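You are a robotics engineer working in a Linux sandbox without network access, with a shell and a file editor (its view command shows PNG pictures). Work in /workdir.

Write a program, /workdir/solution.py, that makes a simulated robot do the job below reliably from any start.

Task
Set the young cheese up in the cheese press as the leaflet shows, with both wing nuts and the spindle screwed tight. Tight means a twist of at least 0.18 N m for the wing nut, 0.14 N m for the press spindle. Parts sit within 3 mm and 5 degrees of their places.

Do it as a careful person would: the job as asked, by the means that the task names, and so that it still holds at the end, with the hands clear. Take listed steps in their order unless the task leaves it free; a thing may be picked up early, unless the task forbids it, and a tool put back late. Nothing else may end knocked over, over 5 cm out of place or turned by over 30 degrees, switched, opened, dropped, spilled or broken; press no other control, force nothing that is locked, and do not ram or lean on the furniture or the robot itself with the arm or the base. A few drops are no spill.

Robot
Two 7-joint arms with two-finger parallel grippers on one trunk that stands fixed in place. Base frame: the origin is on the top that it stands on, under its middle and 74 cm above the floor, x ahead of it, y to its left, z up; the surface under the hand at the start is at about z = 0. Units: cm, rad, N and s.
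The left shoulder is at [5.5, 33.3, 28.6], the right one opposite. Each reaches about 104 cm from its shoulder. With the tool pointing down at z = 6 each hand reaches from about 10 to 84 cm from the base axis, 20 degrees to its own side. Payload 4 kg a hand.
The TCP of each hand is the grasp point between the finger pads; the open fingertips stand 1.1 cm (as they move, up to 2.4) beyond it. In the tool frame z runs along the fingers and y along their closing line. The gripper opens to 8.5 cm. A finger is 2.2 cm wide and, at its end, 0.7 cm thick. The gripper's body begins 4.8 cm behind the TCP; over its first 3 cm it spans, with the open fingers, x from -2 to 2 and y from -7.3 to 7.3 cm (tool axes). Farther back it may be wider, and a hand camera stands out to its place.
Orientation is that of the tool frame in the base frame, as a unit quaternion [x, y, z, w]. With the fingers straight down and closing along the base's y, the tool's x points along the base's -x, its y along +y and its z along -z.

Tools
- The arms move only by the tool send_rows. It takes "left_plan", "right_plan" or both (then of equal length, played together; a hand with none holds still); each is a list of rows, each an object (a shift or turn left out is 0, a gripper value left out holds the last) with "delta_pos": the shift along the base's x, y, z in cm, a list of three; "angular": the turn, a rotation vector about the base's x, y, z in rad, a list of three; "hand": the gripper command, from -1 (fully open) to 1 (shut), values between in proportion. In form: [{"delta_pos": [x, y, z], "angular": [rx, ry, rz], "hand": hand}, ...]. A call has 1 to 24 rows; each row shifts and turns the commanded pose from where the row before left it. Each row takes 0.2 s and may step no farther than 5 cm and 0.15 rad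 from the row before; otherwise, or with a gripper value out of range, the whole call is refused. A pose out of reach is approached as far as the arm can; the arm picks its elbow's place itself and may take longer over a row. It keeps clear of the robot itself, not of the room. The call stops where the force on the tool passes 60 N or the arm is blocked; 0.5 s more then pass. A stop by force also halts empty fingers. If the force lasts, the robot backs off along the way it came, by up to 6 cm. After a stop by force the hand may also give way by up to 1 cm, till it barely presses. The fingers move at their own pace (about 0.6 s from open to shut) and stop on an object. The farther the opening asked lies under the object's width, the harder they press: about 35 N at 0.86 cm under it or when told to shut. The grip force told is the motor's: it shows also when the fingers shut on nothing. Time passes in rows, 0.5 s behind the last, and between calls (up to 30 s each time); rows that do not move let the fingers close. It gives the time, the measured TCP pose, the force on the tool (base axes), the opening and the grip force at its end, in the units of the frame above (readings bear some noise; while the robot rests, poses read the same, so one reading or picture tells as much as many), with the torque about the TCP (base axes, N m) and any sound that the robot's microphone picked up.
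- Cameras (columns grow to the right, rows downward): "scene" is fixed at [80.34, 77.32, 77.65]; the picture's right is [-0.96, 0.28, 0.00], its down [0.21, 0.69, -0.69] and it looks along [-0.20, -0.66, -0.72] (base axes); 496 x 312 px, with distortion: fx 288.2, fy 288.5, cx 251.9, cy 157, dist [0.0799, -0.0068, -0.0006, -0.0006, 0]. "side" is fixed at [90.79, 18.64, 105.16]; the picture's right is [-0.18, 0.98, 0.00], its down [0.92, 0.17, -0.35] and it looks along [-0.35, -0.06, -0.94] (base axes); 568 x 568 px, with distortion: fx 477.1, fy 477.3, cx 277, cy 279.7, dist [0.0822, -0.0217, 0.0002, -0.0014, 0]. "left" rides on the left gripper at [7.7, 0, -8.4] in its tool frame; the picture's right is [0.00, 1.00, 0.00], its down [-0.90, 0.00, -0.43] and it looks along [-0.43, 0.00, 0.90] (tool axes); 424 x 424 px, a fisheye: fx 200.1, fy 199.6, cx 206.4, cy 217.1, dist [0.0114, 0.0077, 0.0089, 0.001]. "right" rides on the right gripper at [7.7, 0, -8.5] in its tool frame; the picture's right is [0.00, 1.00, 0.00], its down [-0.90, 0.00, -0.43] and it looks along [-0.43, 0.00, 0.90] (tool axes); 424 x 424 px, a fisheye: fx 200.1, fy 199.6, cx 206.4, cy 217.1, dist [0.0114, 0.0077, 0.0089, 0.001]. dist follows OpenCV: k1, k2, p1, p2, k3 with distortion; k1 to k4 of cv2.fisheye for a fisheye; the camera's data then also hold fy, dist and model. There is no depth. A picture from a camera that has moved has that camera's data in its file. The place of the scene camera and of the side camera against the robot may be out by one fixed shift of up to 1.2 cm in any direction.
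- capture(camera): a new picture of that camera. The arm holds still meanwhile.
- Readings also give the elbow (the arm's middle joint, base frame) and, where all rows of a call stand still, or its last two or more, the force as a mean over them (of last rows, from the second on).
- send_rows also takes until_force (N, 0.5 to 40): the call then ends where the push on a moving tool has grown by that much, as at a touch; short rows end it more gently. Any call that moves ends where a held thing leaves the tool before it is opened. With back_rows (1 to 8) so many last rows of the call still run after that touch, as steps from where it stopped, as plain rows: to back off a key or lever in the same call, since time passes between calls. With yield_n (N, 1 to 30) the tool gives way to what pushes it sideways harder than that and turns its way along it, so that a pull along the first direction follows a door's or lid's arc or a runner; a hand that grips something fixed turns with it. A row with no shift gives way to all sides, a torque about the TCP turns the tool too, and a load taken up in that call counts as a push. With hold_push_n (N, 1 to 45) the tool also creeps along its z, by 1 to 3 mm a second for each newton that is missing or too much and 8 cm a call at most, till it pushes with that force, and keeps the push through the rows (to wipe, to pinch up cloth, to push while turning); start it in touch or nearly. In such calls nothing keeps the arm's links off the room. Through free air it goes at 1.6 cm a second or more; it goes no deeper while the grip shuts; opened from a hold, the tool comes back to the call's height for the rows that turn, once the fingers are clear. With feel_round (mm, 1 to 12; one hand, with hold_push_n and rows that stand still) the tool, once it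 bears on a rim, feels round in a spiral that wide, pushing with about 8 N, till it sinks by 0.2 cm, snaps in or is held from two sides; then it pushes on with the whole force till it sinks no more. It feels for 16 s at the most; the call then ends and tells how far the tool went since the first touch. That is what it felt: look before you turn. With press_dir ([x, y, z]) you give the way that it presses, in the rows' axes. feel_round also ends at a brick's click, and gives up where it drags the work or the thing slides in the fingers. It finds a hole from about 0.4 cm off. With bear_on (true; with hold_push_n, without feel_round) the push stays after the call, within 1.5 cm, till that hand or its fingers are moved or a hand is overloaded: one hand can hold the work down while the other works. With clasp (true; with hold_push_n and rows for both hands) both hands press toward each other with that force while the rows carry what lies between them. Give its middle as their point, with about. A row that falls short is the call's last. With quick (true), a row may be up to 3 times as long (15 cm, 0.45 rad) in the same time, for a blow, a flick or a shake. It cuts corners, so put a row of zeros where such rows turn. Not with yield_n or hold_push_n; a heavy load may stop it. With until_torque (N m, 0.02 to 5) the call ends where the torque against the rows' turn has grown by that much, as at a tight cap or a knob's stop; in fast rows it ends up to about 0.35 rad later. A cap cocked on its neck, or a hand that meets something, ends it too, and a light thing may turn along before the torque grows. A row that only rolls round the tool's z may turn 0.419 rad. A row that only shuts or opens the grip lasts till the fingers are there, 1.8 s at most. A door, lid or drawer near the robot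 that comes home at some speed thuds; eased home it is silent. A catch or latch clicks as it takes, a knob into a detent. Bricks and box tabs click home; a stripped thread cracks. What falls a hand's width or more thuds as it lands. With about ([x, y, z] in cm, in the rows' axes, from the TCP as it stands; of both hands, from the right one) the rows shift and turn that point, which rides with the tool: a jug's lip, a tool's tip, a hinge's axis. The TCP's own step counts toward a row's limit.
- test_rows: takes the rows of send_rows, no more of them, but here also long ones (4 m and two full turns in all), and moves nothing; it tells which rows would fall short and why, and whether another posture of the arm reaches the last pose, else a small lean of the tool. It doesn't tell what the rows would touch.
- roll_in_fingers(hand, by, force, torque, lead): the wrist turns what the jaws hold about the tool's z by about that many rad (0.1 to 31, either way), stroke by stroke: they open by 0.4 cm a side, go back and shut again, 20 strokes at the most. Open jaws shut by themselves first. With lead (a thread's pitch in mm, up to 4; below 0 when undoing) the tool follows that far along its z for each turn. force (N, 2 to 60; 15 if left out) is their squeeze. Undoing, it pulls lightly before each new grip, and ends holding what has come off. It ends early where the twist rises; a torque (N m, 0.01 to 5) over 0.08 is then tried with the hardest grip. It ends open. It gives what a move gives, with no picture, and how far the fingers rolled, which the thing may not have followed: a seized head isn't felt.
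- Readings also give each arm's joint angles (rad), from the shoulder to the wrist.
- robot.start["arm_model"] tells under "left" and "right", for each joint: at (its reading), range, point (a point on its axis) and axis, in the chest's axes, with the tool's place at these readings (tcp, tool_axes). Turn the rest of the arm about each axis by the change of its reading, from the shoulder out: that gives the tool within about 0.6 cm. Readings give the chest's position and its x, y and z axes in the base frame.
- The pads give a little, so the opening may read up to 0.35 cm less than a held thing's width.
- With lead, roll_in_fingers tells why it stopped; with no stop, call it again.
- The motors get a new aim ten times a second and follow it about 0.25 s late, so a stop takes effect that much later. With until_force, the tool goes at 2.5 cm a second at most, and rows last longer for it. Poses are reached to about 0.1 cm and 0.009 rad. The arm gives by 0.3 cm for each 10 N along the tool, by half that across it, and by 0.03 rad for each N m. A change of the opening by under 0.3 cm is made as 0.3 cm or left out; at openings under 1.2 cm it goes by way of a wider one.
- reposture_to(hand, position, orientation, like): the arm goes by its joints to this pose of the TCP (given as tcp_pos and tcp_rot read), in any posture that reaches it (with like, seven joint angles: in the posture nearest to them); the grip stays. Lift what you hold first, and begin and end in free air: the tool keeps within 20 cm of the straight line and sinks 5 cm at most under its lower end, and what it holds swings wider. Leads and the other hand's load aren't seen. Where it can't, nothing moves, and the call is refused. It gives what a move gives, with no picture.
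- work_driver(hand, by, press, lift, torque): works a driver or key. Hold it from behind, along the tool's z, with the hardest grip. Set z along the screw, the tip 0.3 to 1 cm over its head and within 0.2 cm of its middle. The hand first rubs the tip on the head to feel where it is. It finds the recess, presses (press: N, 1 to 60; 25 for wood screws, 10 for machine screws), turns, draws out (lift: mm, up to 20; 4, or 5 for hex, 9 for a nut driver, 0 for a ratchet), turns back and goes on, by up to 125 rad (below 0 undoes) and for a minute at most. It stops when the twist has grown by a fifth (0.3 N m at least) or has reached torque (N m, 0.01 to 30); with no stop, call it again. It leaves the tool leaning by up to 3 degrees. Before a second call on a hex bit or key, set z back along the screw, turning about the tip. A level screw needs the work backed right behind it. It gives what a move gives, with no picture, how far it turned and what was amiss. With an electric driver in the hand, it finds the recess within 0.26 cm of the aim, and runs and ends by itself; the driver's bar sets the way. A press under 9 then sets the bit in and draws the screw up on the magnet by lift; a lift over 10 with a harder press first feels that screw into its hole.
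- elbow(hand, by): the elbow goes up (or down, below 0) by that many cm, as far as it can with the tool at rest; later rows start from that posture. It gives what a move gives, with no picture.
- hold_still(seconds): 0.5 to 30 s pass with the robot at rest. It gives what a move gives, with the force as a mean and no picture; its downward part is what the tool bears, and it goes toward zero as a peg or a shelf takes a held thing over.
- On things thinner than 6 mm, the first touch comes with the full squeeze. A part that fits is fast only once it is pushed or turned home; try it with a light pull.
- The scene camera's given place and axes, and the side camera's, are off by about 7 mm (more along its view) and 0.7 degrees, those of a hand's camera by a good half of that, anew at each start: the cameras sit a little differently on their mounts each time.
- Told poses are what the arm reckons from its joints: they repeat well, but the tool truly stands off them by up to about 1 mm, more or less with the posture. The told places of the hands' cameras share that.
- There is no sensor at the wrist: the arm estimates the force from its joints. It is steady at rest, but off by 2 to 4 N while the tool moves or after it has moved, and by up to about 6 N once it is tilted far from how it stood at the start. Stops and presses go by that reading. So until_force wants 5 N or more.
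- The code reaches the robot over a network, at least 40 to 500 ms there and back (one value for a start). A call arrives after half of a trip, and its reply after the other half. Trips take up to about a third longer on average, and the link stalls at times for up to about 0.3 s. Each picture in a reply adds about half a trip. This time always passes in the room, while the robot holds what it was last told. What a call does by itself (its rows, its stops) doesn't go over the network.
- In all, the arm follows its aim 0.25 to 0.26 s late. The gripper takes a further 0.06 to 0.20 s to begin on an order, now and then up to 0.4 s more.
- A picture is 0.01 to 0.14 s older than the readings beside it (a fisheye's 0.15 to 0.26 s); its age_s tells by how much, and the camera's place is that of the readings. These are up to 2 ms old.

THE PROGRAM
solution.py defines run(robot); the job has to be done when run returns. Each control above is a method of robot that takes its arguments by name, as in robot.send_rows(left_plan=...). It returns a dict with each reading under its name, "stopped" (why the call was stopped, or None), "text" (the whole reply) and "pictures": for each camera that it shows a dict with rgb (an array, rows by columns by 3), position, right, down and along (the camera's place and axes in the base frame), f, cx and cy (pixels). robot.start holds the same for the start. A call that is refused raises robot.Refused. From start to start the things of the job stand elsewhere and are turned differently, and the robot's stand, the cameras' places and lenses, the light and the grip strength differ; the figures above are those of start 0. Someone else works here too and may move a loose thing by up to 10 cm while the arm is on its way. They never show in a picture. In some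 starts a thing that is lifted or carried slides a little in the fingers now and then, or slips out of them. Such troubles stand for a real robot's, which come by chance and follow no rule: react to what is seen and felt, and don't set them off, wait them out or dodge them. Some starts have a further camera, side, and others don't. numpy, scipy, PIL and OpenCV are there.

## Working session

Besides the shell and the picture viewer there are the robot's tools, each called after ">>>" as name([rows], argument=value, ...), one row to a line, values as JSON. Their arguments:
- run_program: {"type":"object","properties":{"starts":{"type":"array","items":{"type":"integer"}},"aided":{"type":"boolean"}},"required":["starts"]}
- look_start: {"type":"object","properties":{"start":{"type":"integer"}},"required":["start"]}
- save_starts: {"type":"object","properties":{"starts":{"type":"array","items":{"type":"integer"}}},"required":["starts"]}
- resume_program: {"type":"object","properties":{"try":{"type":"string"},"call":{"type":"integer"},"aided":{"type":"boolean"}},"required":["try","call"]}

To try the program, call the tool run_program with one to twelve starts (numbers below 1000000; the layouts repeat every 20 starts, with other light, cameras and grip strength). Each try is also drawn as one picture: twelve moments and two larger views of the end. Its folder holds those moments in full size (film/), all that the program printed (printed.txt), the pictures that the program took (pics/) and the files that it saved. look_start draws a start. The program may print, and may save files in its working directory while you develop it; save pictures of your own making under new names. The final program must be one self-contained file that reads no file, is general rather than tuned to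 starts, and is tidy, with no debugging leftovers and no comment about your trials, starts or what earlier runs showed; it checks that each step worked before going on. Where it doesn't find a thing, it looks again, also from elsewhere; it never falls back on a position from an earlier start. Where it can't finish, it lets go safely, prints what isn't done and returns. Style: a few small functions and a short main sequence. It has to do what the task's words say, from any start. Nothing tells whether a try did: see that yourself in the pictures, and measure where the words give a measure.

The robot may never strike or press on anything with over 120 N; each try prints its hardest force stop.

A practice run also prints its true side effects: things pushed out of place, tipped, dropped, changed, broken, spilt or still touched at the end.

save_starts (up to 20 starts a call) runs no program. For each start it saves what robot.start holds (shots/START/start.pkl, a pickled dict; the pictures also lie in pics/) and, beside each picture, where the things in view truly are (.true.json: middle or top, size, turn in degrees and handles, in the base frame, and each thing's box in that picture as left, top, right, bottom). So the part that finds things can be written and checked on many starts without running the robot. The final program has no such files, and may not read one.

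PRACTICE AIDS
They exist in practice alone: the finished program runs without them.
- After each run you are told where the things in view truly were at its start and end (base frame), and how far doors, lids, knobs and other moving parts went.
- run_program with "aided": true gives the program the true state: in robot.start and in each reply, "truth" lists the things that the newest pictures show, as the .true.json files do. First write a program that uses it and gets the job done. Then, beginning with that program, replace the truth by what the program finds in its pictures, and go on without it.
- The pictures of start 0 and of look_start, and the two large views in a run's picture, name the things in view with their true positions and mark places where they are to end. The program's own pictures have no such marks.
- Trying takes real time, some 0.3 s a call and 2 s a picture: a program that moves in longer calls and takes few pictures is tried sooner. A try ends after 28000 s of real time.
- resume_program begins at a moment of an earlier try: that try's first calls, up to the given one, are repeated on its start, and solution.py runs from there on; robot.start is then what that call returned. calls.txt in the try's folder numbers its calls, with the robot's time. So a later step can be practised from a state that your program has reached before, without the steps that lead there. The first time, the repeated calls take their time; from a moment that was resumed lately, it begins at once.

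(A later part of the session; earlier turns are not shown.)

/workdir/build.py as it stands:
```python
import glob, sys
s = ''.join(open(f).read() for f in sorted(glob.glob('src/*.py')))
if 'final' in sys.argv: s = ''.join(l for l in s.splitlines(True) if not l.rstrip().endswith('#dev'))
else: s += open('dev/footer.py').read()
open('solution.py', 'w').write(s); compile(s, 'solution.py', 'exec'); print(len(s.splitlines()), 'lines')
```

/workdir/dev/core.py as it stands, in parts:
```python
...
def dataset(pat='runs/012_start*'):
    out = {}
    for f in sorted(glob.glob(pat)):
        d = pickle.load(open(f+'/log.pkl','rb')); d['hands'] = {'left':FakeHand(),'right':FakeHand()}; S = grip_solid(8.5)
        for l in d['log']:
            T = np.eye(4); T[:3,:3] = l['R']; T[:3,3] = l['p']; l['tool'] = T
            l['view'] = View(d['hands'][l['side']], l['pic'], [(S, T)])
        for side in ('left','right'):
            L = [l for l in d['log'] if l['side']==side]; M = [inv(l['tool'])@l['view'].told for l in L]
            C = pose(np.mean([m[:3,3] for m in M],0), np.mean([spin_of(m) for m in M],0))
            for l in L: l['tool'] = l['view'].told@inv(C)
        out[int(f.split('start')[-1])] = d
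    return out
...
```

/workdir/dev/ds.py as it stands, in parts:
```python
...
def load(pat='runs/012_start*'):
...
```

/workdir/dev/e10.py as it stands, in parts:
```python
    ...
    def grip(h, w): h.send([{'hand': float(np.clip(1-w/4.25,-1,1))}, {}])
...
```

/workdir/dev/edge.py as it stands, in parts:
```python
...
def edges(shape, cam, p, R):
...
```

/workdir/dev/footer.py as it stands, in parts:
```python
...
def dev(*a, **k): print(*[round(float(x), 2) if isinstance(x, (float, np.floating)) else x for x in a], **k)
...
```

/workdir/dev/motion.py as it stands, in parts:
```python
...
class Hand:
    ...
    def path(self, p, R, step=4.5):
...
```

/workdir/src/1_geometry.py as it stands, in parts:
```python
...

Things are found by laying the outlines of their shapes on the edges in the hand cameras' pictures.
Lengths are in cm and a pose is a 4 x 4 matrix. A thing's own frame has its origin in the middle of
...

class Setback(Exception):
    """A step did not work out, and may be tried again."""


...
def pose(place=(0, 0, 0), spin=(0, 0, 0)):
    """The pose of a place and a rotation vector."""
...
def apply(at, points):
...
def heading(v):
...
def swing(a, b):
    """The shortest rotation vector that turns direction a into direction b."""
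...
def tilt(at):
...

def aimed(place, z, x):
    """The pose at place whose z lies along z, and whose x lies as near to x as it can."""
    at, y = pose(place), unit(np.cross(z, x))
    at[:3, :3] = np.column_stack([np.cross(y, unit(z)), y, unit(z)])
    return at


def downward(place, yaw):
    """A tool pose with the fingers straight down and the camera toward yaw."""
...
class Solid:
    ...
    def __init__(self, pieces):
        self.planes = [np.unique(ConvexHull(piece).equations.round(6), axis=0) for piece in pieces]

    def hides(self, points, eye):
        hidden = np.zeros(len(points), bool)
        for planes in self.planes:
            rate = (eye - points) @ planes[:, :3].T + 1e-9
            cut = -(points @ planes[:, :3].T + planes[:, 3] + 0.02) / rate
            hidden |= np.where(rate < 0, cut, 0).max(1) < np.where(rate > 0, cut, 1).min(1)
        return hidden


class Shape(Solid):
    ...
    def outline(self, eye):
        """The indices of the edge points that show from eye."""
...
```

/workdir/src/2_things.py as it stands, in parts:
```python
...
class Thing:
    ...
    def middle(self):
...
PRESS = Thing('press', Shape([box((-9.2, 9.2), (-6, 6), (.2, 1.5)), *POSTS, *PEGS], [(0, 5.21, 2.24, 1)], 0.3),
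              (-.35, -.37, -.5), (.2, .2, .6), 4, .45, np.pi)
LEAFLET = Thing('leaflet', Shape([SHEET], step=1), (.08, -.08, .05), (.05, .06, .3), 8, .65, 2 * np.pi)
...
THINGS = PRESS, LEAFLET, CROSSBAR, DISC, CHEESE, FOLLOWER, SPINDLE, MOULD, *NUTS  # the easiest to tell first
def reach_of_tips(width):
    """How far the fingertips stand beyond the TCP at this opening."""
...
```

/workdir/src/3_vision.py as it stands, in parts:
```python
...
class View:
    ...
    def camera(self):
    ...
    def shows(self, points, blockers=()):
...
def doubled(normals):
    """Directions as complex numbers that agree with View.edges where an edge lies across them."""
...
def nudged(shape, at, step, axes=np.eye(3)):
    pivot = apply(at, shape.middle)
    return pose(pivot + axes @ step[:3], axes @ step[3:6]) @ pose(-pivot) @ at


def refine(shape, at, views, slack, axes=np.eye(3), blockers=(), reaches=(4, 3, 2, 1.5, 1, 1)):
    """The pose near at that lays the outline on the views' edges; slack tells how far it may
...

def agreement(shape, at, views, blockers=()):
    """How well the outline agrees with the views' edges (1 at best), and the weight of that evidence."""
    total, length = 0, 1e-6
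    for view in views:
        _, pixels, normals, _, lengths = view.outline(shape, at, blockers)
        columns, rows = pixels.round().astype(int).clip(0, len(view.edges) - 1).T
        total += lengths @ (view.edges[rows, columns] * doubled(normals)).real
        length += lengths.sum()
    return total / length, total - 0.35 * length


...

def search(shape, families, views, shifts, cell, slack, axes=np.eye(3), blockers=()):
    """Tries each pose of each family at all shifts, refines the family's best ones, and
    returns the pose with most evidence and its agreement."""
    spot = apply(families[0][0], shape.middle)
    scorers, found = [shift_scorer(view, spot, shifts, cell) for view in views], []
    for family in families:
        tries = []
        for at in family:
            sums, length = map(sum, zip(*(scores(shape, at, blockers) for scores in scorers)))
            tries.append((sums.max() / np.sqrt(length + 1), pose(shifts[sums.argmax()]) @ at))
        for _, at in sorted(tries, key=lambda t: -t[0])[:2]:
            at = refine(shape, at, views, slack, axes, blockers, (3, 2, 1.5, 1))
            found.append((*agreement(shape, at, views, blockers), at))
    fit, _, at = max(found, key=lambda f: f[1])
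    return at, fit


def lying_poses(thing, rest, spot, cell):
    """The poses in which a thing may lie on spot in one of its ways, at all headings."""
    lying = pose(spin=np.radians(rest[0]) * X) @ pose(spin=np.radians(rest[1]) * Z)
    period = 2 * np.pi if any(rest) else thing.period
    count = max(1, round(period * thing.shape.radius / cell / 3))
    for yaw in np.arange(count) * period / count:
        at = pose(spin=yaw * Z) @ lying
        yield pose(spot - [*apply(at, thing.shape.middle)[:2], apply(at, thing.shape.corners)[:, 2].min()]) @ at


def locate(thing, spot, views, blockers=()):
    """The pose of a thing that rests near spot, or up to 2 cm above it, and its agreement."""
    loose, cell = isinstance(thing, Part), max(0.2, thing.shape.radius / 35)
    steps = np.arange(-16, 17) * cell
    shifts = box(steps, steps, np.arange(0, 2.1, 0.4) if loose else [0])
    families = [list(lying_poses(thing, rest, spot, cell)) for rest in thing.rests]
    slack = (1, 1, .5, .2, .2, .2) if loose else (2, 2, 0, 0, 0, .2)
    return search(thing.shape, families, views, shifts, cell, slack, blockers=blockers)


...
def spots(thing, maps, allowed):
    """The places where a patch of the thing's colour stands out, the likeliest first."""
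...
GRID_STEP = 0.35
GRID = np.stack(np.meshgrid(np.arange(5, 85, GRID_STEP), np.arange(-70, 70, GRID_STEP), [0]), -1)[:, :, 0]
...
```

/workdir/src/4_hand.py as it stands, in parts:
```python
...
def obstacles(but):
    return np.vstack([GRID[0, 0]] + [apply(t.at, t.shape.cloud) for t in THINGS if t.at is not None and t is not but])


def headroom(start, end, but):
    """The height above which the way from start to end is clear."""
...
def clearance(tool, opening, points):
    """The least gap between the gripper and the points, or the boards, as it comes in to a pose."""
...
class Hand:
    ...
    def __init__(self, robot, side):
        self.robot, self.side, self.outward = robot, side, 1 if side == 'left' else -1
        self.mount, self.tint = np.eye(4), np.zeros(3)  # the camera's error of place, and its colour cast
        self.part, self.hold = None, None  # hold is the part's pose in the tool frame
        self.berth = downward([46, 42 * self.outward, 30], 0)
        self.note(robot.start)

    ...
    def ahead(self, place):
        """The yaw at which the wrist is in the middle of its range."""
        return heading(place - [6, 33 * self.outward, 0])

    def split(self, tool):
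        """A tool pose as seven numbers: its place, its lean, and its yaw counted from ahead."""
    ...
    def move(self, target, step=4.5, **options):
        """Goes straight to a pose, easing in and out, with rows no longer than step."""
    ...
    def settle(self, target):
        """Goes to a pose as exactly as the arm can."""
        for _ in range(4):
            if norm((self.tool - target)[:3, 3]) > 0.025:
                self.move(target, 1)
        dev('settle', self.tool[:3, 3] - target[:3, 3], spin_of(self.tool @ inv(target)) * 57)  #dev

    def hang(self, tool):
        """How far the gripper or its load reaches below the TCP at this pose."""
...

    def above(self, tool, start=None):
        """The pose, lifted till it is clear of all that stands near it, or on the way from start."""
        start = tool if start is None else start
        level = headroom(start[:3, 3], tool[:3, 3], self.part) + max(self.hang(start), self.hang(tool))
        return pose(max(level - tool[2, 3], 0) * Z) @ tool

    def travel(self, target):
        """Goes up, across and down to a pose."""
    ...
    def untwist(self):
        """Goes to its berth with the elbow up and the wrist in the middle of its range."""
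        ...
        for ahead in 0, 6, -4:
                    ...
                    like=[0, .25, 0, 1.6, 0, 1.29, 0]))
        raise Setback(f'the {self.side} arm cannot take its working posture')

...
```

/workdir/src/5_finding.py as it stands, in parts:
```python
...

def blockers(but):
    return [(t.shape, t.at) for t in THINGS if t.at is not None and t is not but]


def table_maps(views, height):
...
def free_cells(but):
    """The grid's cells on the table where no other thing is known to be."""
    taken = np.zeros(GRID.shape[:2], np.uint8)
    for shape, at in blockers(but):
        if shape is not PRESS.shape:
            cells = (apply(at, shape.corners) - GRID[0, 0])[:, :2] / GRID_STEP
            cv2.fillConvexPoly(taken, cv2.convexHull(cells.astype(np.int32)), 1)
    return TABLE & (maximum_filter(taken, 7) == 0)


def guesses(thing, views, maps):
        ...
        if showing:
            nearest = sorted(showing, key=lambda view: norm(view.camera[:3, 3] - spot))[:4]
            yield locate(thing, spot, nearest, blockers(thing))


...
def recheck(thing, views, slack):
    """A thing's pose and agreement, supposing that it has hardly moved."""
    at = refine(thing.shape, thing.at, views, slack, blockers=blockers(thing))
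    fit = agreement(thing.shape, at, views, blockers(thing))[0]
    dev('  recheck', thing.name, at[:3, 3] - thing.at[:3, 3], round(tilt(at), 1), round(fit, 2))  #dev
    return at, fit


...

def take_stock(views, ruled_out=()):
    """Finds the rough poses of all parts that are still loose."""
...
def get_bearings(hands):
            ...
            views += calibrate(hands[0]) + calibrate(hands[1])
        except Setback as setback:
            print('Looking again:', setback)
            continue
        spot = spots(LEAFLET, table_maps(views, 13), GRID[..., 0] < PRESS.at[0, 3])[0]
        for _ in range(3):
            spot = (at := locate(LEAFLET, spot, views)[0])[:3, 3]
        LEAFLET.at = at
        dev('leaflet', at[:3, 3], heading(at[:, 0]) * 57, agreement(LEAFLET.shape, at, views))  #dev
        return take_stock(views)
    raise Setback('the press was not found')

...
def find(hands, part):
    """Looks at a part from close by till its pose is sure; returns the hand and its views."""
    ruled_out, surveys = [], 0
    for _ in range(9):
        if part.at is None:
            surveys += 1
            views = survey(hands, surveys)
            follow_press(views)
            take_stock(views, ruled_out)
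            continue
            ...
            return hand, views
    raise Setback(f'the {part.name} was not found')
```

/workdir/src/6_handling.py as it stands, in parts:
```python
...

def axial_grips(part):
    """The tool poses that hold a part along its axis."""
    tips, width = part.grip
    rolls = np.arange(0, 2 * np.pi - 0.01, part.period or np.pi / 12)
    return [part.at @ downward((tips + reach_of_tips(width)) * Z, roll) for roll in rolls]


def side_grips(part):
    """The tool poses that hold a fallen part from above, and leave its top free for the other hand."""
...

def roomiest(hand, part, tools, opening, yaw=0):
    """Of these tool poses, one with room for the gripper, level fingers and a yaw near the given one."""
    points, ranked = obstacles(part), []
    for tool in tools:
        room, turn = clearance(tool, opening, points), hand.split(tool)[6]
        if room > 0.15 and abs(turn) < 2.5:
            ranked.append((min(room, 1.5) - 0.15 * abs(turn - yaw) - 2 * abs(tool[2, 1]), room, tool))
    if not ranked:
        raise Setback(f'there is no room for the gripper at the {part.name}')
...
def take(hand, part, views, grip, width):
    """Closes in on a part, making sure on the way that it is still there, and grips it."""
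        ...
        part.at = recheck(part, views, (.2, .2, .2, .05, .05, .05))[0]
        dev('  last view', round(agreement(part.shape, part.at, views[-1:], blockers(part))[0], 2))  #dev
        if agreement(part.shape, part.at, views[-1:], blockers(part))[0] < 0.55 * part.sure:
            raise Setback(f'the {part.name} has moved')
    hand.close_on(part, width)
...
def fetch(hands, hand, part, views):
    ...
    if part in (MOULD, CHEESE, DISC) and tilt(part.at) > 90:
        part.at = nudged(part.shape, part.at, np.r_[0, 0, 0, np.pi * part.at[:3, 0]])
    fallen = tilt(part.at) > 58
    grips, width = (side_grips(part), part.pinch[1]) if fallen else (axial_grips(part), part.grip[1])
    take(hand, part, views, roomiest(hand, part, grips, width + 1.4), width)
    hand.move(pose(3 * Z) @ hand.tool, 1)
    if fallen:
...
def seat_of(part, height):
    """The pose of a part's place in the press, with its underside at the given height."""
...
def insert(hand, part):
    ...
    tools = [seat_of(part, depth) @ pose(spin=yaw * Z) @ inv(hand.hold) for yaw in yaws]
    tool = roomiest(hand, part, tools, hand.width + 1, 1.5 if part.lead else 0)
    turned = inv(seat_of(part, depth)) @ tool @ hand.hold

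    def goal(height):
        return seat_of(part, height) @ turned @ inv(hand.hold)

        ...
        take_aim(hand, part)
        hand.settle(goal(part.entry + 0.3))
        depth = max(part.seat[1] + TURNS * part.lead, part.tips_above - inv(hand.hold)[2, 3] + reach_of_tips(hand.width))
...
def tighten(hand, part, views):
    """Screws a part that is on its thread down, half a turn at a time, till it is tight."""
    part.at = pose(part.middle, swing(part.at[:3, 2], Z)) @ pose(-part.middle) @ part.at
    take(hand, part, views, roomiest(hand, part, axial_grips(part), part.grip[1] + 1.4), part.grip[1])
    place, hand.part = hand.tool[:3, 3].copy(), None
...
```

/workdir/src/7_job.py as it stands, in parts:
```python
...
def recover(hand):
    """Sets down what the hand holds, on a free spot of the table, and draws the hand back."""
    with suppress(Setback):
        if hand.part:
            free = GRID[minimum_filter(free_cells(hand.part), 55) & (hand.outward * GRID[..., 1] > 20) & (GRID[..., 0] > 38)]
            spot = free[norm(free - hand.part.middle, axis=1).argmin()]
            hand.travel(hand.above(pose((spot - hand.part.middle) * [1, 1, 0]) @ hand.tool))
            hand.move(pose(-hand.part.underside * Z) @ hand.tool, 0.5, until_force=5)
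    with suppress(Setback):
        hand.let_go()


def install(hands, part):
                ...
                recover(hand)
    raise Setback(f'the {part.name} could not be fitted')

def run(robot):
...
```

```bash
cd /workdir && python3 - <<'EOF'
def sub(p, *pairs):
    s=open(p).read()
    for a,b in pairs:
        assert s.count(a)==1,(p,a,s.count(a)); s=s.replace(a,b)
    open(p,'w').write(s)
open('dev/sub.py','w').write('''def sub(p, *pairs):
    s=open(p).read()
    for a,b in pairs:
        assert s.count(a)==1,(p,a,s.count(a)); s=s.replace(a,b)
    open(p,'w').write(s)
''')
sub('src/1_geometry.py',
('''        self.planes = [np.unique(ConvexHull(piece).equations.round(6), axis=0) for piece in pieces]

    def hides(self, points, eye):
        hidden = np.zeros(len(points), bool)
        for planes in self.planes:
            rate = (eye - points) @ planes[:, :3].T + 1e-9
            cut = -(points @ planes[:, :3].T + planes[:, 3] + 0.02) / rate
            hidden |= np.where(rate < 0, cut, 0).max(1) < np.where(rate > 0, cut, 1).min(1)
        return hidden
''','''        faces = [np.unique(ConvexHull(piece).equations.round(5), axis=0) for piece in pieces]
        self.planes, self.firsts = np.vstack(faces).astype(np.float32), np.cumsum([0] + [len(f) for f in faces[:-1]])

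    def hides(self, points, eye):
        """For each point, whether the line from it to eye passes through a piece."""
        heights = self.planes[:, :3] @ np.vstack([points, eye]).T.astype(np.float32) + self.planes[:, 3:] + 0.02
        falls = heights[:, :-1] - heights[:, -1:] + 1e-7
        cuts = heights[:, :-1] / falls
        enter = np.maximum.reduceat(np.where(falls > 0, cuts, 0), self.firsts)
        leave = np.minimum.reduceat(np.where(falls < 0, cuts, 1), self.firsts)
        return (enter < leave).any(0)
'''))
sub('src/3_vision.py',
('''        total += lengths @ (view.edges[rows, columns] * doubled(normals)).real
        length += lengths.sum()
''','''        total += lengths @ (view.edges[rows, columns] * doubled(normals)).real
        length += max(lengths.sum(), least * shape.lengths[shape.outline(apply(inv(at), view.camera[:3, 3]))].sum())
'''),
('''def agreement(shape, at, views, blockers=()):
    """How well the outline agrees with the views' edges (1 at best), and the weight of that evidence."""''',
'''def agreement(shape, at, views, blockers=(), least=0.25):
    """How well the outline agrees with the views' edges (1 at best), and the weight of that evidence.
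    It counts against a pose if less than the least share of the outline shows."""'''),
("found.append((*agreement(shape, at, views, blockers), at))","found.append((*agreement(shape, at, views, blockers, least), at))"),
("def search(shape, families, views, shifts, cell, slack, axes=np.eye(3), blockers=()):","def search(shape, families, views, shifts, cell, slack, axes=np.eye(3), blockers=(), least=0.25):"),
("return search(thing.shape, families, views, shifts, cell, slack, blockers=blockers)","return search(thing.shape, families, views, shifts, cell, slack, blockers=blockers, least=0.5)"),
("        yield pose(spot - [*apply(at, thing.shape.middle)[:2], apply(at, thing.shape.corners)[:, 2].min()]) @ at",
 "        lowest = apply(at, thing.shape.corners)[:, 2].min() * any(rest)\n        yield pose(spot - [*apply(at, thing.shape.middle)[:2], lowest]) @ at"))
sub('src/4_hand.py',
('''    def above(self, tool, start=None):
        """The pose, lifted till it is clear of all that stands near it, or on the way from start."""
        start = tool if start is None else start
        level = headroom(start[:3, 3], tool[:3, 3], self.part) + max(self.hang(start), self.hang(tool))
        return pose(max(level - tool[2, 3], 0) * Z) @ tool
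''','''    def reaches(self, tool):
        return norm(apply(tool, -31 * Z) - self.shoulder) < 71

    def above(self, tool, other=None):
        """The pose, lifted clear of all that stands near it or on the way to the other, and leaned into reach."""
        other = tool if other is None else other
        level = headroom(other[:3, 3], tool[:3, 3], self.part) + max(self.hang(other), self.hang(tool))
        tool = pose(max(level - tool[2, 3], 0) * Z) @ tool
        lean = swing(tool[:3, 2], tool[:3, 3] - self.shoulder)
        leaned = [turned(tool, tool[:3, 3], share * lean) for share in np.arange(0, 0.6, 0.02)]
        return next(filter(self.reaches, leaned), tool)
'''),
("        return heading(place - [6, 33 * self.outward, 0])","        return heading(place - self.shoulder)"),
("        self.berth = downward([46, 42 * self.outward, 30], 0)\n","        self.shoulder, self.berth = np.array([6, 33.3 * self.outward, 28.6]), downward([46, 40 * self.outward, 30], 0)\n"),
('''        """Goes to a pose as exactly as the arm can."""
        for _ in range(4):
            if norm((self.tool - target)[:3, 3]) > 0.025:
                self.move(target, 1)
''','''        """Comes down to a pose, anew if need be, till it is as true above it as the arm can make it."""
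        self.move(target, 1)
        for _ in range(3):
            if norm((self.tool - target)[:2, 3]) > 0.035:
                self.move(pose(0.6 * Z) @ target, 1)
                self.move(target, 1)
'''))
sub('src/1_geometry.py',
('''def aimed(place, z, x):''','''def turned(at, pivot, spin):
    return pose(pivot, spin) @ pose(-pivot) @ at


def aimed(place, z, x):'''))
sub('src/3_vision.py',
('''    pivot = apply(at, shape.middle)
    return pose(pivot + axes @ step[:3], axes @ step[3:6]) @ pose(-pivot) @ at
''','''    return pose(axes @ step[:3]) @ turned(at, apply(at, shape.middle), axes @ step[3:6])
'''))
sub('src/5_finding.py',
('''def blockers(but):
    return [(t.shape, t.at) for t in THINGS if t.at is not None and t is not but]
''','''def others(but):
    return [thing for thing in THINGS if thing.at is not None and thing is not but]


def blockers(but, place):
    """The things that may hide one that is at this place."""
    return [(t.shape, t.at) for t in others(but) if norm((t.middle - place)[:2]) < t.shape.radius + but.shape.radius + 3]
'''),
('''    for shape, at in blockers(but):
        if shape is not PRESS.shape:
            cells = (apply(at, shape.corners) - GRID[0, 0])[:, :2] / GRID_STEP
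''','''    for thing in others(but):
        if thing is not PRESS:
            cells = (apply(thing.at, thing.shape.corners) - GRID[0, 0])[:, :2] / GRID_STEP
'''),
("yield locate(thing, spot, nearest, blockers(thing))","yield locate(thing, spot, nearest, blockers(thing, spot))"),
('''    at = refine(thing.shape, thing.at, views, slack, blockers=blockers(thing))
    fit = agreement(thing.shape, at, views, blockers(thing))[0]
''','''    hiding = blockers(thing, thing.middle)
    at = refine(thing.shape, thing.at, views, slack, blockers=hiding)
    fit = agreement(thing.shape, at, views, hiding)[0]
'''),
('''        spot = spots(LEAFLET, table_maps(views, 13), GRID[..., 0] < PRESS.at[0, 3])[0]
        for _ in range(3):
            spot = (at := locate(LEAFLET, spot, views)[0])[:3, 3]
        LEAFLET.at = at
        dev('leaflet', at[:3, 3], heading(at[:, 0]) * 57, agreement(LEAFLET.shape, at, views))  #dev
        return''','''        find_leaflet(views)
        return'''),
('''def take_stock(''','''def find_leaflet(views):
    spot = spots(LEAFLET, table_maps(views, 13), GRID[..., 0] < PRESS.at[0, 3])[0]
    at = locate(LEAFLET, spot, views)[0]
    at = max((at @ pose(y * Y) for y in np.arange(-18, 18, 0.3)), key=lambda at: agreement(LEAFLET.shape, at, views)[1])
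    LEAFLET.at = refine(LEAFLET.shape, at, views, (1, 1, 0, 0, 0, .1))
    dev('leaflet', LEAFLET.at[:3, 3], heading(at[:, 0]) * 57, *agreement(LEAFLET.shape, LEAFLET.at, views))  #dev


def take_stock('''),
('''    """Looks at a part from close by till its pose is sure; returns the hand and its views."""
    ruled_out, surveys = [], 0
    for _ in range(9):
        if part.at is None:
            surveys += 1
''','''    """Looks at a part from close by till its pose is sure; returns the hand and its views."""
    ruled_out, surveys = [], 0
    for _ in range(8):
        if part.at is None and surveys == 3:
            break
        if part.at is None:
            surveys += 1
'''),
("    raise Setback(f'the {part.name} was not found')","    raise Failure(f'the {part.name} was not found')"),
("    raise Setback('the press was not found')","    raise Failure('the press was not found')"))
sub('src/4_hand.py',("[apply(t.at, t.shape.cloud) for t in THINGS if t.at is not None and t is not but]","[apply(thing.at, thing.shape.cloud) for thing in others(but)]"),
("        raise Setback(f'the {self.side} arm cannot take","        raise Failure(f'the {self.side} arm cannot take"))
sub('src/1_geometry.py',('''class Setback(Exception):
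    """A step did not work out, and may be tried again."""
''','''class Failure(Exception):
    """The job cannot be finished."""


class Setback(Failure):
    """A step did not work out, and may be tried again."""
'''))
sub('src/6_handling.py',
('''def axial_grips(part):
    """The tool poses that hold a part along its axis."""
    tips, width = part.grip
    rolls = np.arange(0, 2 * np.pi - 0.01, part.period or np.pi / 12)
    return [part.at @ downward((tips + reach_of_tips(width)) * Z, roll) for roll in rolls]
''','''def axial_grips(part, pitches=(0,)):
    """The tool poses that hold a part along its axis, or pitched off it about the fingers' ends."""
    tips, width = part.grip
    rolls = np.arange(0, 2 * np.pi - 0.01, part.period or np.pi / 12)
    return [part.at @ downward((tips + 0.6) * Z, roll) @ pose(spin=pitch * Y) @ pose((0.6 - reach_of_tips(width)) * Z)
            for roll in rolls for pitch in pitches]
'''),
('''def roomiest(hand, part, tools, opening, yaw=0):
    """Of these tool poses, one with room for the gripper, level fingers and a yaw near the given one."""
    points, ranked = obstacles(part), []
    for tool in tools:
        room, turn = clearance(tool, opening, points), hand.split(tool)[6]
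        if room > 0.15 and abs(turn) < 2.5:
            ranked.append((min(room, 1.5) - 0.15 * abs(turn - yaw) - 2 * abs(tool[2, 1]), room, tool))
''','''def roomiest(hand, part, tools, opening, axis, yaw=0):
    """Of these tool poses, one that has room and is in reach; the nearer to the axis and the yaw the better."""
    points, ranked = obstacles(part), []
    for tool in tools:
        turn = hand.split(tool)[6]
        if abs(turn) < 2.5 and hand.reaches(tool @ pose(-4 * Z)):
            room, askew = clearance(tool, opening, points), norm(swing(-axis, tool[:3, 2]))
            if room > 0.15:
                ranked.append((min(room, 1.5) - 0.15 * abs(turn - yaw) - abs(tool[2, 1]) - 5 * askew, room, tool))
'''),
('''        dev('  last view', round(agreement(part.shape, part.at, views[-1:], blockers(part))[0], 2))  #dev
        if agreement(part.shape, part.at, views[-1:], blockers(part))[0] < 0.55 * part.sure:
''','''        fit = agreement(part.shape, part.at, views[-1:], blockers(part, part.middle))[0]
        dev('  last view', round(fit, 2))  #dev
        if fit < 0.55 * part.sure:
'''),
('''    fallen = tilt(part.at) > 58
    grips, width = (side_grips(part), part.pinch[1]) if fallen else (axial_grips(part), part.grip[1])
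    take(hand, part, views, roomiest(hand, part, grips, width + 1.4), width)
''','''    fallen = tilt(part.at) > 58
    grips, width = (side_grips(part), part.pinch[1]) if fallen else (axial_grips(part, (0, -.17, .17, -.35, .35)), part.grip[1])
    take(hand, part, views, roomiest(hand, part, grips, width + 1.4, part.at[:3, 2]), width)
'''),
("tool = roomiest(hand, part, tools, hand.width + 1, 1.5 if part.lead else 0)\n    turned = inv(","tool = roomiest(hand, part, tools, hand.width + 1, Z, 1.5 if part.lead else 0)\n    yawed = inv("),
("return seat_of(part, height) @ turned @ inv(hand.hold)","return seat_of(part, height) @ yawed @ inv(hand.hold)"),
("    part.at = pose(part.middle, swing(part.at[:3, 2], Z)) @ pose(-part.middle) @ part.at\n","    part.at = turned(part.at, part.middle, swing(part.at[:3, 2], Z))\n"),
("part.grip[1] + 1.4), part.grip[1])","part.grip[1] + 1.4, Z), part.grip[1])"),
("part.at = nudged(part.shape, part.at, np.r_[0, 0, 0, np.pi * part.at[:3, 0]])","part.at = turned(part.at, part.middle, np.pi * part.at[:3, 0])"),
("        hand.settle(goal(part.entry + 0.3))","        hand.settle(goal(part.entry + 0.25))"))
sub('src/7_job.py',
('''    with suppress(Setback):
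        if hand.part:
            free = GRID[minimum_filter(free_cells(hand.part), 55) & (hand.outward * GRID[..., 1] > 20) & (GRID[..., 0] > 38)]
            spot = free[norm(free - hand.part.middle, axis=1).argmin()]
            hand.travel(hand.above(pose((spot - hand.part.middle) * [1, 1, 0]) @ hand.tool))
            hand.move(pose(-hand.part.underside * Z) @ hand.tool, 0.5, until_force=5)
    with suppress(Setback):
''','''    with suppress(Setback):
        if hand.part:
            free = GRID[minimum_filter(free_cells(hand.part), 45) & (hand.outward * (GRID[..., 1] - PRESS.at[1, 3]) > 20)]
            spot = free[norm(free - [52, hand.part.middle[1], 0], axis=1).argmin()]
            hand.travel(hand.above(pose((spot - hand.part.middle) * [1, 1, 0]) @ hand.tool))
    with suppress(Setback):
        if hand.part:
            hand.move(pose(-hand.part.underside * Z) @ hand.tool, 0.5, until_force=5)
    with suppress(Setback):
'''),
("    raise Setback(f'the {part.name} could not be fitted')","    raise Failure(f'the {part.name} could not be fitted')"),
("    except Setback as setback:\n        print(f'Gave up: {setback}. Not","    except Failure as failure:\n        print(f'Gave up: {failure}. Not"))
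EOF
cat > dev/replay.py <<'EOF'
"""replay(run_dir, until_call) runs the current src on a recorded try; returns hands at that call (raises Done)."""
from core import *
import core, json
from PIL import Image
class Done(BaseException): pass
class Fake:
    class Refused(Exception): pass
    def __init__(s, d, until):
        L = pickle.load(open(d+'/log.pkl','rb')); s.calls, s.start, s.i, s.until = L['calls'], L['start'], 0, until
        s.pics = sorted(f for f in glob.glob(d+'/pics/*.png') if not os.path.basename(f).startswith('000')); s.n = 0
    def __getattr__(s, name):
        def call(**k):
            if s.i >= min(s.until, len(s.calls)): raise Done()
            n, kk, r = s.calls[s.i]; s.i += 1
            if n != name: print('DIVERGED at', s.i, n, name); raise Done()
            if isinstance(r, str): raise s.Refused(r)
            if n == 'capture':
                r = dict(r, pictures={c: dict(p, rgb=np.array(Image.open(s.pics[s.n]).convert('RGB'))) for c, p in r['pictures'].items()}); s.n += 1
            return r
        return call
def _dev(*a, **k): print(*[round(float(x), 2) if isinstance(x, (float, np.floating)) else x for x in a], **k)
core.dev = _dev
def replay(d, until=10**9):
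    try: run(Fake(d, until))
    except Done as e:
        import sys; tb = sys.exc_info()[2]; fr = {}
        while tb: fr[tb.tb_frame.f_code.co_name] = tb.tb_frame.f_locals; tb = tb.tb_next
        return fr
EOF
ls runs/020_start0/pics | head -14; cat > dev/p1.py <<'EOF'
from replay import *
import cProfile,pstats
cProfile.run("replay('runs/020_start0',99)",'tmp/prof'); pstats.Stats('tmp/prof').sort_stats('cumtime').print_stats(28)
EOF
export OMP_NUM_THREADS=1 OPENBLAS_NUM_THREADS=1; python3 dev/p1.py | cut -c1-150
```

```text
000_left.json
000_left.png
000_right.json
000_right.png
000_scene.json
000_scene.png
000_side.json
000_side.png
011_left.json
011_left.png
015_left.json
015_left.png
019_left.json
019_left.png
Looking again: the right arm fell short of [ 46. -40.  30.]
Looking again: the right arm fell short of [ 46. -40.  30.]
DIVERGED at 7 hold_still send_rows
Tue Dec 29 17:35:41 2026    tmp/prof

         13977 function calls (13961 primitive calls) in 0.053 seconds

   Ordered by: cumulative time
   List reduced from 258 to 28 due to restriction <28>

   ncalls  tottime  percall  cumtime  percall filename:lineno(function)
        1    0.000    0.000    0.053    0.053 {built-in method builtins.exec}
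        1    0.000    0.000    0.053    0.053 <string>:1(<module>)
        1    0.000    0.000    0.053    0.053 /workdir/dev/replay.py:23(replay)
        1    0.024    0.024    0.045    0.045 /workdir/dev/replay.py:8(__init__)
        1    0.019    0.019    0.019    0.019 {built-in method _pickle.load}
        1    0.000    0.000    0.009    0.009 /workdir/src/7_job.py:45(run)
        1    0.000    0.000    0.008    0.008 /workdir/src/5_finding.py:133(get_bearings)
        3    0.000    0.000    0.008    0.003 /workdir/src/5_finding.py:76(survey)
        3    0.000    0.000    0.008    0.003 /workdir/src/4_hand.py:106(travel)
        6    0.000    0.000    0.005    0.001 /workdir/src/4_hand.py:97(above)
      411    0.001    0.000    0.003    0.000 /workdir/src/1_geometry.py:33(pose)
      180    0.000    0.000    0.003    0.000 /workdir/src/1_geometry.py:69(turned)
        3    0.000    0.000    0.003    0.001 /workdir/src/4_hand.py:66(move)
      411    0.002    0.000    0.002    0.000 {Rodrigues}
       12    0.000    0.000    0.001    0.000 /workdir/src/1_geometry.py:60(swing)
       12    0.000    0.000    0.001    0.000 /workdir/src/4_hand.py:88(hang)
        6    0.000    0.000    0.001    0.000 /workdir/src/4_hand.py:61(split)
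        6    0.000    0.000    0.001    0.000 /workdir/src/1_geometry.py:40(spin_of)
      120    0.000    0.000    0.000    0.000 /workdir/src/1_geometry.py:85(box)
       73    0.000    0.000    0.000    0.000 {built-in method builtins.sorted}
```

```bash
cd /workdir && python3 build.py
```

```text
1116 lines
```

>>> run_program(starts=[0,1,3,4], aided=true)

```text
start 0: the program ran to its end; ended at 2157 s after 1208 calls; force stops 0; side effects: none; picture: runs/021_start0/film.png
truly, at the start (base frame, cm): cheese press middle [44.3, 12.9, 7.5], turned -97.0 degrees; draining disc middle [60.3, -13.8, 2.0], turned 86.0 degrees; cheese mould middle [69.7, -11.5, 3.3], turned -109.0 degrees; young cheese middle [48.6, -9.5, 3.0], turned -32.0 degrees; wooden follower middle [40.5, -23.0, 2.8], turned 67.0 degrees; crossbar middle [61.4, 37.6, 1.6], turned -86.0 degrees; press spindle middle [47.5, 46.1, 3.3], turned -72.0 degrees; wing nut middle [52.9, 29.5, 1.9], turned 43.0 degrees; wing nut middle [58.3, 52.0, 1.9], turned -108.0 degrees; mould parts board middle [52.4, -19.3, 0.8], turned 86.0 degrees; spindle parts board middle [52.1, 39.6, 1.9], turned 87.0 degrees; cheese press leaflet middle [24.8, 7.6, 13.3], turned 92.0 degrees
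truly, at the end (base frame, cm): cheese press middle [43.2, 12.6, 7.5], turned -100.0 degrees; draining disc middle [43.2, 12.6, 2.2], turned 116.0 degrees; cheese mould middle [43.1, 12.4, 5.4], turned -66.0 degrees; young cheese middle [43.2, 12.3, 4.8], turned -8.0 degrees; wooden follower middle [43.2, 12.4, 8.9], turned 100.0 degrees; crossbar middle [43.2, 12.5, 13.0], turned 80.0 degrees; press spindle middle [46.6, 45.8, 3.1], turned -162.0 degrees; wing nut middle [52.0, 32.8, 1.9], turned 50.0 degrees; wing nut middle [42.0, 5.7, 15.1], turned 173.0 degrees; spindle parts board middle [52.1, 39.6, 1.9], turned 87.0 degrees; mould parts board middle [52.4, -19.3, 0.8], turned 86.0 degrees; kitchen door lever middle [22.9, -69.4, 28.1], turned to -0.0 degrees (shut 0.0, open 40.0); cheese press leaflet middle [24.8, 7.6, 13.3], turned 92.0 degrees
truly, parts that move: kitchen door lever turns from 0 (shut) to 40 (open) degrees: -0 at the start, -0 to -0 on the way, -0 at the end
Trying the wing nut again: the wing nut is not to be seen in the fingers
Trying the wing nut again: the wing nut would not go in
Trying the wing nut again: the wing nut would not go in
Trying the wing nut again: the wing nut would not go in
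Trying the wing nut again: the wing nut would not go in
Trying the wing nut again: the wing nut is not to be seen in the fingers
Trying the wing nut again: the wing nut would not go in
Trying the wing nut again: the wing nut would not go in
Trying the wing nut again: the wing nut is not to be seen in the fingers
Gave up: the wing nut could not be fitted. Not done: wing nut, spindle
calls 1208 shots 241 real 2710

start 1: the program ran to its end; ended at 2010 s after 899 calls; force stops 0; side effects: none; picture: runs/021_start1/film.png
truly, at the start (base frame, cm): cheese press middle [44.2, 12.2, 7.5], turned 16.0 degrees; draining disc middle [55.0, -9.3, 2.0], turned 98.0 degrees; cheese mould middle [59.3, -16.9, 3.6], turned -80.0 degrees; young cheese middle [43.4, -18.7, 3.0], turned 17.0 degrees; wooden follower middle [50.0, -27.2, 2.8], turned -166.0 degrees; crossbar middle [59.6, 43.0, 1.6], turned 70.0 degrees; press spindle middle [44.1, 46.4, 3.3], turned 14.0 degrees; wing nut middle [44.0, 28.4, 1.9], turned -123.0 degrees; wing nut middle [49.9, 52.4, 1.1], turned 29.0 degrees; cheese press leaflet middle [20.0, 2.7, 13.3], turned 89.0 degrees; spindle parts board middle [49.0, 38.5, 1.9], turned 90.0 degrees; mould parts board middle [48.3, -16.2, 0.8], turned 98.0 degrees
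truly, at the end (base frame, cm): cheese press middle [42.2, 13.6, 7.5], turned 12.0 degrees; draining disc middle [42.2, 13.6, 2.2], turned 169.0 degrees; cheese mould middle [42.2, 13.5, 5.4], turned -29.0 degrees; young cheese middle [42.3, 13.3, 4.8], turned 43.0 degrees; wooden follower middle [42.3, 13.5, 8.9], turned -136.0 degrees; crossbar middle [42.2, 13.5, 13.0], turned 12.0 degrees; press spindle middle [42.2, 13.5, 14.3], turned -146.0 degrees; wing nut middle [49.1, 15.0, 14.8], turned -152.0 degrees; wing nut middle [35.4, 12.1, 14.8], turned -19.0 degrees; spindle parts board middle [49.0, 38.4, 1.9], turned 90.0 degrees; mould parts board middle [48.3, -16.2, 0.8], turned 98.0 degrees; kitchen door lever middle [17.9, -69.4, 28.1], turned to -0.0 degrees (shut 0.0, open 40.0)
truly, parts that move: kitchen door lever turns from 0 (shut) to 40 (open) degrees: -0 at the start, -0 to -0 on the way, -0 at the end
Trying the draining disc again: the fingers read 0.0 cm on the draining disc
Trying the spindle again: stopped in row 5 (right hand): the held thing left the tool; the commanded pose is now the measured one
The cheese is set up in the press.
calls 899 shots 155 real 2726

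start 3: the program ran to its end; ended at 1135 s after 553 calls; force stops 0; side effects: none; picture: runs/021_start3/film.png
truly, at the start (base frame, cm): cheese press middle [49.7, -3.6, 7.5], turned -46.0 degrees; draining disc middle [61.5, -29.5, 2.0], turned 90.0 degrees; cheese mould middle [66.5, -43.8, 3.6], turned 168.0 degrees; young cheese middle [48.2, -20.4, 2.6], turned -107.0 degrees; wooden follower middle [41.8, -41.7, 2.8], turned -18.0 degrees; crossbar middle [64.9, 33.1, 1.6], turned -109.0 degrees; press spindle middle [45.9, 24.3, 4.7], turned 93.0 degrees; wing nut middle [51.2, 17.2, 1.9], turned 12.0 degrees; wing nut middle [52.0, 25.9, 1.9], turned -120.0 degrees; spindle parts board middle [54.4, 24.8, 1.9], turned 93.0 degrees; cheese press leaflet middle [27.0, -10.1, 13.3], turned 89.0 degrees; mould parts board middle [54.0, -35.5, 0.8], turned 90.0 degrees
truly, at the end (base frame, cm): cheese press middle [51.2, -8.4, 7.5], turned -31.0 degrees; draining disc middle [51.1, -8.5, 2.2], turned 108.0 degrees; cheese mould middle [51.2, -8.3, 5.4], turned -177.0 degrees; young cheese middle [51.3, -8.2, 4.8], turned -154.0 degrees; wooden follower middle [51.2, -8.3, 8.9], turned 45.0 degrees; crossbar middle [51.2, -8.4, 13.0], turned 149.0 degrees; press spindle middle [45.9, 24.3, 4.7], turned 93.0 degrees; wing nut middle [57.2, -12.0, 15.2], turned -155.0 degrees; wing nut middle [52.0, 25.9, 1.9], turned -120.0 degrees; mould parts board middle [54.0, -35.5, 0.8], turned 90.0 degrees; spindle parts board middle [54.4, 24.8, 1.9], turned 93.0 degrees; cheese press leaflet middle [27.0, -10.1, 13.3], turned 89.0 degrees
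Trying the wing nut again: there is no room for the gripper at the wing nut
Trying the wing nut again: there is no room for the gripper at the wing nut
Trying the wing nut again: there is no room for the gripper at the wing nut
Trying the wing nut again: there is no room for the gripper at the wing nut
Trying the wing nut again: there is no room for the gripper at the wing nut
Trying the wing nut again: there is no room for the gripper at the wing nut
Trying the wing nut again: there is no room for the gripper at the wing nut
Gave up: the wing nut could not be fitted. Not done: wing nut, wing nut, spindle
calls 553 shots 110 real 1303

start 4: the program ran to its end; ended at 1468 s after 706 calls; force stops 0; side effects: none; picture: runs/021_start4/film.png
truly, at the start (base frame, cm): cheese press middle [39.2, -2.7, 7.5], turned 92.0 degrees; draining disc middle [56.1, -27.1, 2.0], turned 87.0 degrees; cheese mould middle [60.4, -35.4, 3.6], turned -88.0 degrees; young cheese middle [51.3, -18.9, 2.8], turned -110.0 degrees; wooden follower middle [35.6, -20.3, 2.8], turned -154.0 degrees; crossbar middle [50.2, 34.5, 1.6], turned -179.0 degrees; press spindle middle [40.5, 28.5, 4.7], turned 90.0 degrees; wing nut middle [47.5, 13.0, 0.8], turned 26.0 degrees; wing nut middle [52.2, 44.2, 0.8], turned 179.0 degrees; spindle parts board middle [49.0, 28.5, 1.9], turned 90.0 degrees; cheese press leaflet middle [19.7, 1.2, 13.3], turned 91.0 degrees; mould parts board middle [48.2, -32.7, 0.8], turned 87.0 degrees
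truly, at the end (base frame, cm): cheese press middle [39.3, -2.9, 7.5], turned 92.0 degrees; draining disc middle [39.4, -2.9, 2.2], turned 163.0 degrees; cheese mould middle [39.3, -2.9, 5.4], turned -32.0 degrees; young cheese middle [39.4, -2.8, 4.8], turned -143.0 degrees; wooden follower middle [39.4, -2.9, 8.9], turned -132.0 degrees; crossbar middle [39.3, -2.9, 13.0], turned 92.0 degrees; press spindle middle [40.5, 28.5, 4.7], turned 90.0 degrees; wing nut middle [39.6, -9.8, 14.8], turned 104.0 degrees; wing nut middle [47.8, -4.8, 0.9], turned -28.0 degrees; mould parts board middle [48.2, -32.7, 0.8], turned 87.0 degrees; spindle parts board middle [49.0, 28.5, 1.9], turned 90.0 degrees
Trying the draining disc again: stopped in row 1 (right hand): the held thing left the tool; the commanded pose is now the measure
Trying the wing nut again: there is no room for the gripper at the wing nut
Trying the wing nut again: there is no room for the gripper at the wing nut
Trying the wing nut again: there is no room for the gripper at the wing nut
Trying the wing nut again: there is no room for the gripper at the wing nut
Trying the wing nut again: there is no room for the gripper at the wing nut
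Trying the wing nut again: there is no room for the gripper at the wing nut
Trying the wing nut again: there is no room for the gripper at the wing nut
Trying the wing nut again: there is no room for the gripper at the wing nut
Gave up: the wing nut could not be fitted. Not done: wing nut, spindle
calls 706 shots 135 real 1747
```

```bash
cd /workdir
sed 's/\[[0-9]*\/[0-9]*\]\[[0-9]*\/[0-9]*\]\(\[[0-9]*\/[0-9]*\]\)/\1/' runs/021_start3/dev.txt | awk '/in place\? crossbar/{f++} f>=1' | cut -c1-260 | head -90
```

```text
in place? crossbar [ 15.64 -36.64 -11.4 ] 0.3
roomiest crossbar 3.96 [64.95 33.13  3.51  0.01  0.   -0.    1.24]
[293/66]  recheck crossbar [ 0.01 -0.01 -0.  ] 0.3 0.62
  last view 0.6
[296/67]  recheck crossbar [ 0.01 -0.01  0.  ] 0.4 0.62
  last view 0.62
closed crossbar 3.18
roomiest crossbar 1.96 [49.73 -3.64 14.9   0.   -0.    0.   -0.09]
[303/68]  held [-0.01 -0.07 -0.13] [-1.3   1.02 -0.12] 0.55
  slid [-0.41 -0.11  0.29] [-0.06 -1.16 -0.08] 0.52
  recheck press [-0.    0.14 -0.09] 0.0 0.87
[306/69]  held [-0.01  0.02 -0.01] [-1.06 -0.28 -0.04] 0.54
  slid [-0.36 -0.    0.36] [ 0.9  -2.03  0.09] 0.51
  recheck press [-0.   -0.04  0.01] 0.0 0.82
[309/70]  held [-0.01 -0.02  0.06] [-0.96 -0.54  0.14] 0.54
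  slid [-0.39 -0.05  0.43] [ 0.8  -1.53  0.31] 0.49
  recheck press [-0.02  0.02  0.07] 0.0 0.86
settle [-0.03 -0.    0.03] [-0.08 -0.04 -0.15]
inserted crossbar 0 False 0.17
[323/73]  recheck press [-0.02 -0.02  0.03] 0.0 0.79
  recheck crossbar [0.01 0.09 0.01] 0.5 0.65
in place? crossbar [ 0.05 -0.02 -0.02] 0.5
[334/76]  guess wing nut [51.2  17.26  0.86] 1 0.53
in place? wing nut [ 20.79 -15.66 -12.95] 1.4
in place? wing nut [ 20.79 -15.66 -12.95] 1.4
roomiest wing nut 0.21 [51.22 17.19  3.71  0.02  0.01 -0.    0.57]
[341/77]  recheck wing nut [0.03 0.   0.  ] 2.1 0.52
  last view 0.52
[344/78]  recheck wing nut [ 0.01 -0.01  0.01] 2.4 0.53
  last view 0.6
closed wing nut 1.78
roomiest wing nut 1.06 [54.6  -8.57 17.33 -0.01  0.01  0.    1.5 ]
[350/79]  held [-0.    0.02  0.04] [-0.01  0.32  0.6 ] 0.35
  slid [-0.56 -0.01  0.76] [-0.3  -0.43  0.58] 0.42
  recheck press [-0.05 -0.01 -0.03] 0.0 0.74
[353/80]  held [-0.    0.01  0.02] [-0.38  0.22 -0.04] 0.39
  slid [-0.54 -0.02  0.69] [-0.43 -0.48 -0.09] 0.43
  recheck press [ 0.03 -0.01  0.01] 0.0 0.74
[356/81]  held [-0.   -0.02 -0.03] [ 0.52  0.98 -0.41] 0.53
  slid [-0.6  -0.04  0.75] [-0.27 -1.01 -0.37] 0.53
  recheck press [-0.03 -0.   -0.01] 0.0 0.77
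settle [-0.01 -0.04 -0.02] [ 0.06 -0.29  0.27]
inserted wing nut 0 False 0.05
[377/84]  recheck press [ 0.05  0.03 -0.02] 0.0 0.78
  recheck wing nut [ 0.08  0.1  -0.02] 1.3 0.55
in place? wing nut [-0.01  0.03  0.75] 1.3
in place? wing nut [-0.01  0.03  0.75] 1.3
roomiest wing nut 1.19 [54.61 -8.57 17.36 -0.    0.    0.    1.5 ]
[382/85]  recheck wing nut [ 0.02 -0.03  0.01] 0.8 0.57
  last view 0.59
[385/86]  recheck wing nut [ 0.   -0.01  0.01] 0.8 0.57
  last view 0.59
closed wing nut 1.78
  stroke 0 [-0.14 -0.21  0.02] -0.09 -0.04 1.78 False
  stroke 1 [-0.26 -0.35  0.01] 0.03 -0.1 1.78 False
  stroke 2 [-0.14 -0.1  -0.06] 0.08 0.01 1.78 False
  stroke 3 [0.12 0.21 0.03] 0.0 0.07 1.78 False
  stroke 4 [ 0.25  0.33 -0.12] 0.02 -0.03 1.78 False
  stroke 5 [0.54 0.67 0.1 ] 0.07 -0.01 1.78 False
  stroke 6 [-0.02 -1.16  0.16] 0.07 0.26 0.45 False
  stroke 7 [-0.31  0.58 -0.01] -0.04 0.01 0.0 False
  stroke 8 [-0.02 -0.06  0.12] -0.02 -0.1 0.0 False
  stroke 9 [-0.01  0.07  0.05] 0.02 0.04 0.0 False
  stroke 10 [-0.01 -0.01  0.02] -0.02 -0.04 0.0 False
  stroke 11 [ 0.02 -0.06  0.1 ] -0.09 -0.15 0.0 False
  stroke 12 [0.01 0.08 0.01] -0.01 -0.08 0.0 False
  stroke 13 [ 0.02 -0.04  0.02] 0.03 -0.06 0.0 False
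  stroke 14 [-0.04 -0.02  0.  ] -0.05 0.02 0.0 False
  stroke 15 [0.03 0.02 0.01] -0.04 0.0 0.0 False
  stroke 16 [-0.03 -0.01 -0.02] -0.11 -0.03 0.0 False
  stroke 17 [0.07 0.08 0.03] 0.09 0.0 0.0 False
  stroke 18 [-0.02 -0.04 -0.02] 0.04 0.04 0.0 False
  stroke 19 [-0.09 -0.05  0.02] 0.11 -0.03 0.0 False
  stroke 20 [ 0.04  0.02 -0.12] -0.17 -0.05 0.0 False
  stroke 21 [0.03 0.04 0.06] -0.08 -0.04 0.0 False
  stroke 22 [-0.04 -0.05 -0.04] -0.21 -0.12 0.0 False
  stroke 23 [0.03 0.03 0.11] 0.04 0.11 0.0 False
[446/89]  recheck press [-0.27  0.03 -0.11] 0.0 0.04
  guess press [51.2  -8.35 -0.  ] 0 0.52
  recheck wing nut [-0.07 -0.24 -0.01] 10.2 -0.03
  guess wing nut [ 57.18 -11.97  14.18] 1 0.56
[456/92]  recheck press [-0.02  0.02 -0.04] 0.0 0.77
  recheck wing nut [ 0.02 -0.04 -0.05] 2.0 0.6
in place? wing nut [-0.02  0.03  0.36] 2.0
in place? wing nut [-0.02  0.03  0.36] 2.0
Trying the wing nut again: there is no room for the gripper at the wing nut
[471/95]  recheck press [0.01 0.   0.01] 0.0 0.78
  recheck wing nut [ 0.01  0.01 -0.  ] 0.2 0.6
in place? wing nut [-0.01  0.04  0.35] 0.2
in place? wing nut [-0.01  0.04  0.35] 0.2
```

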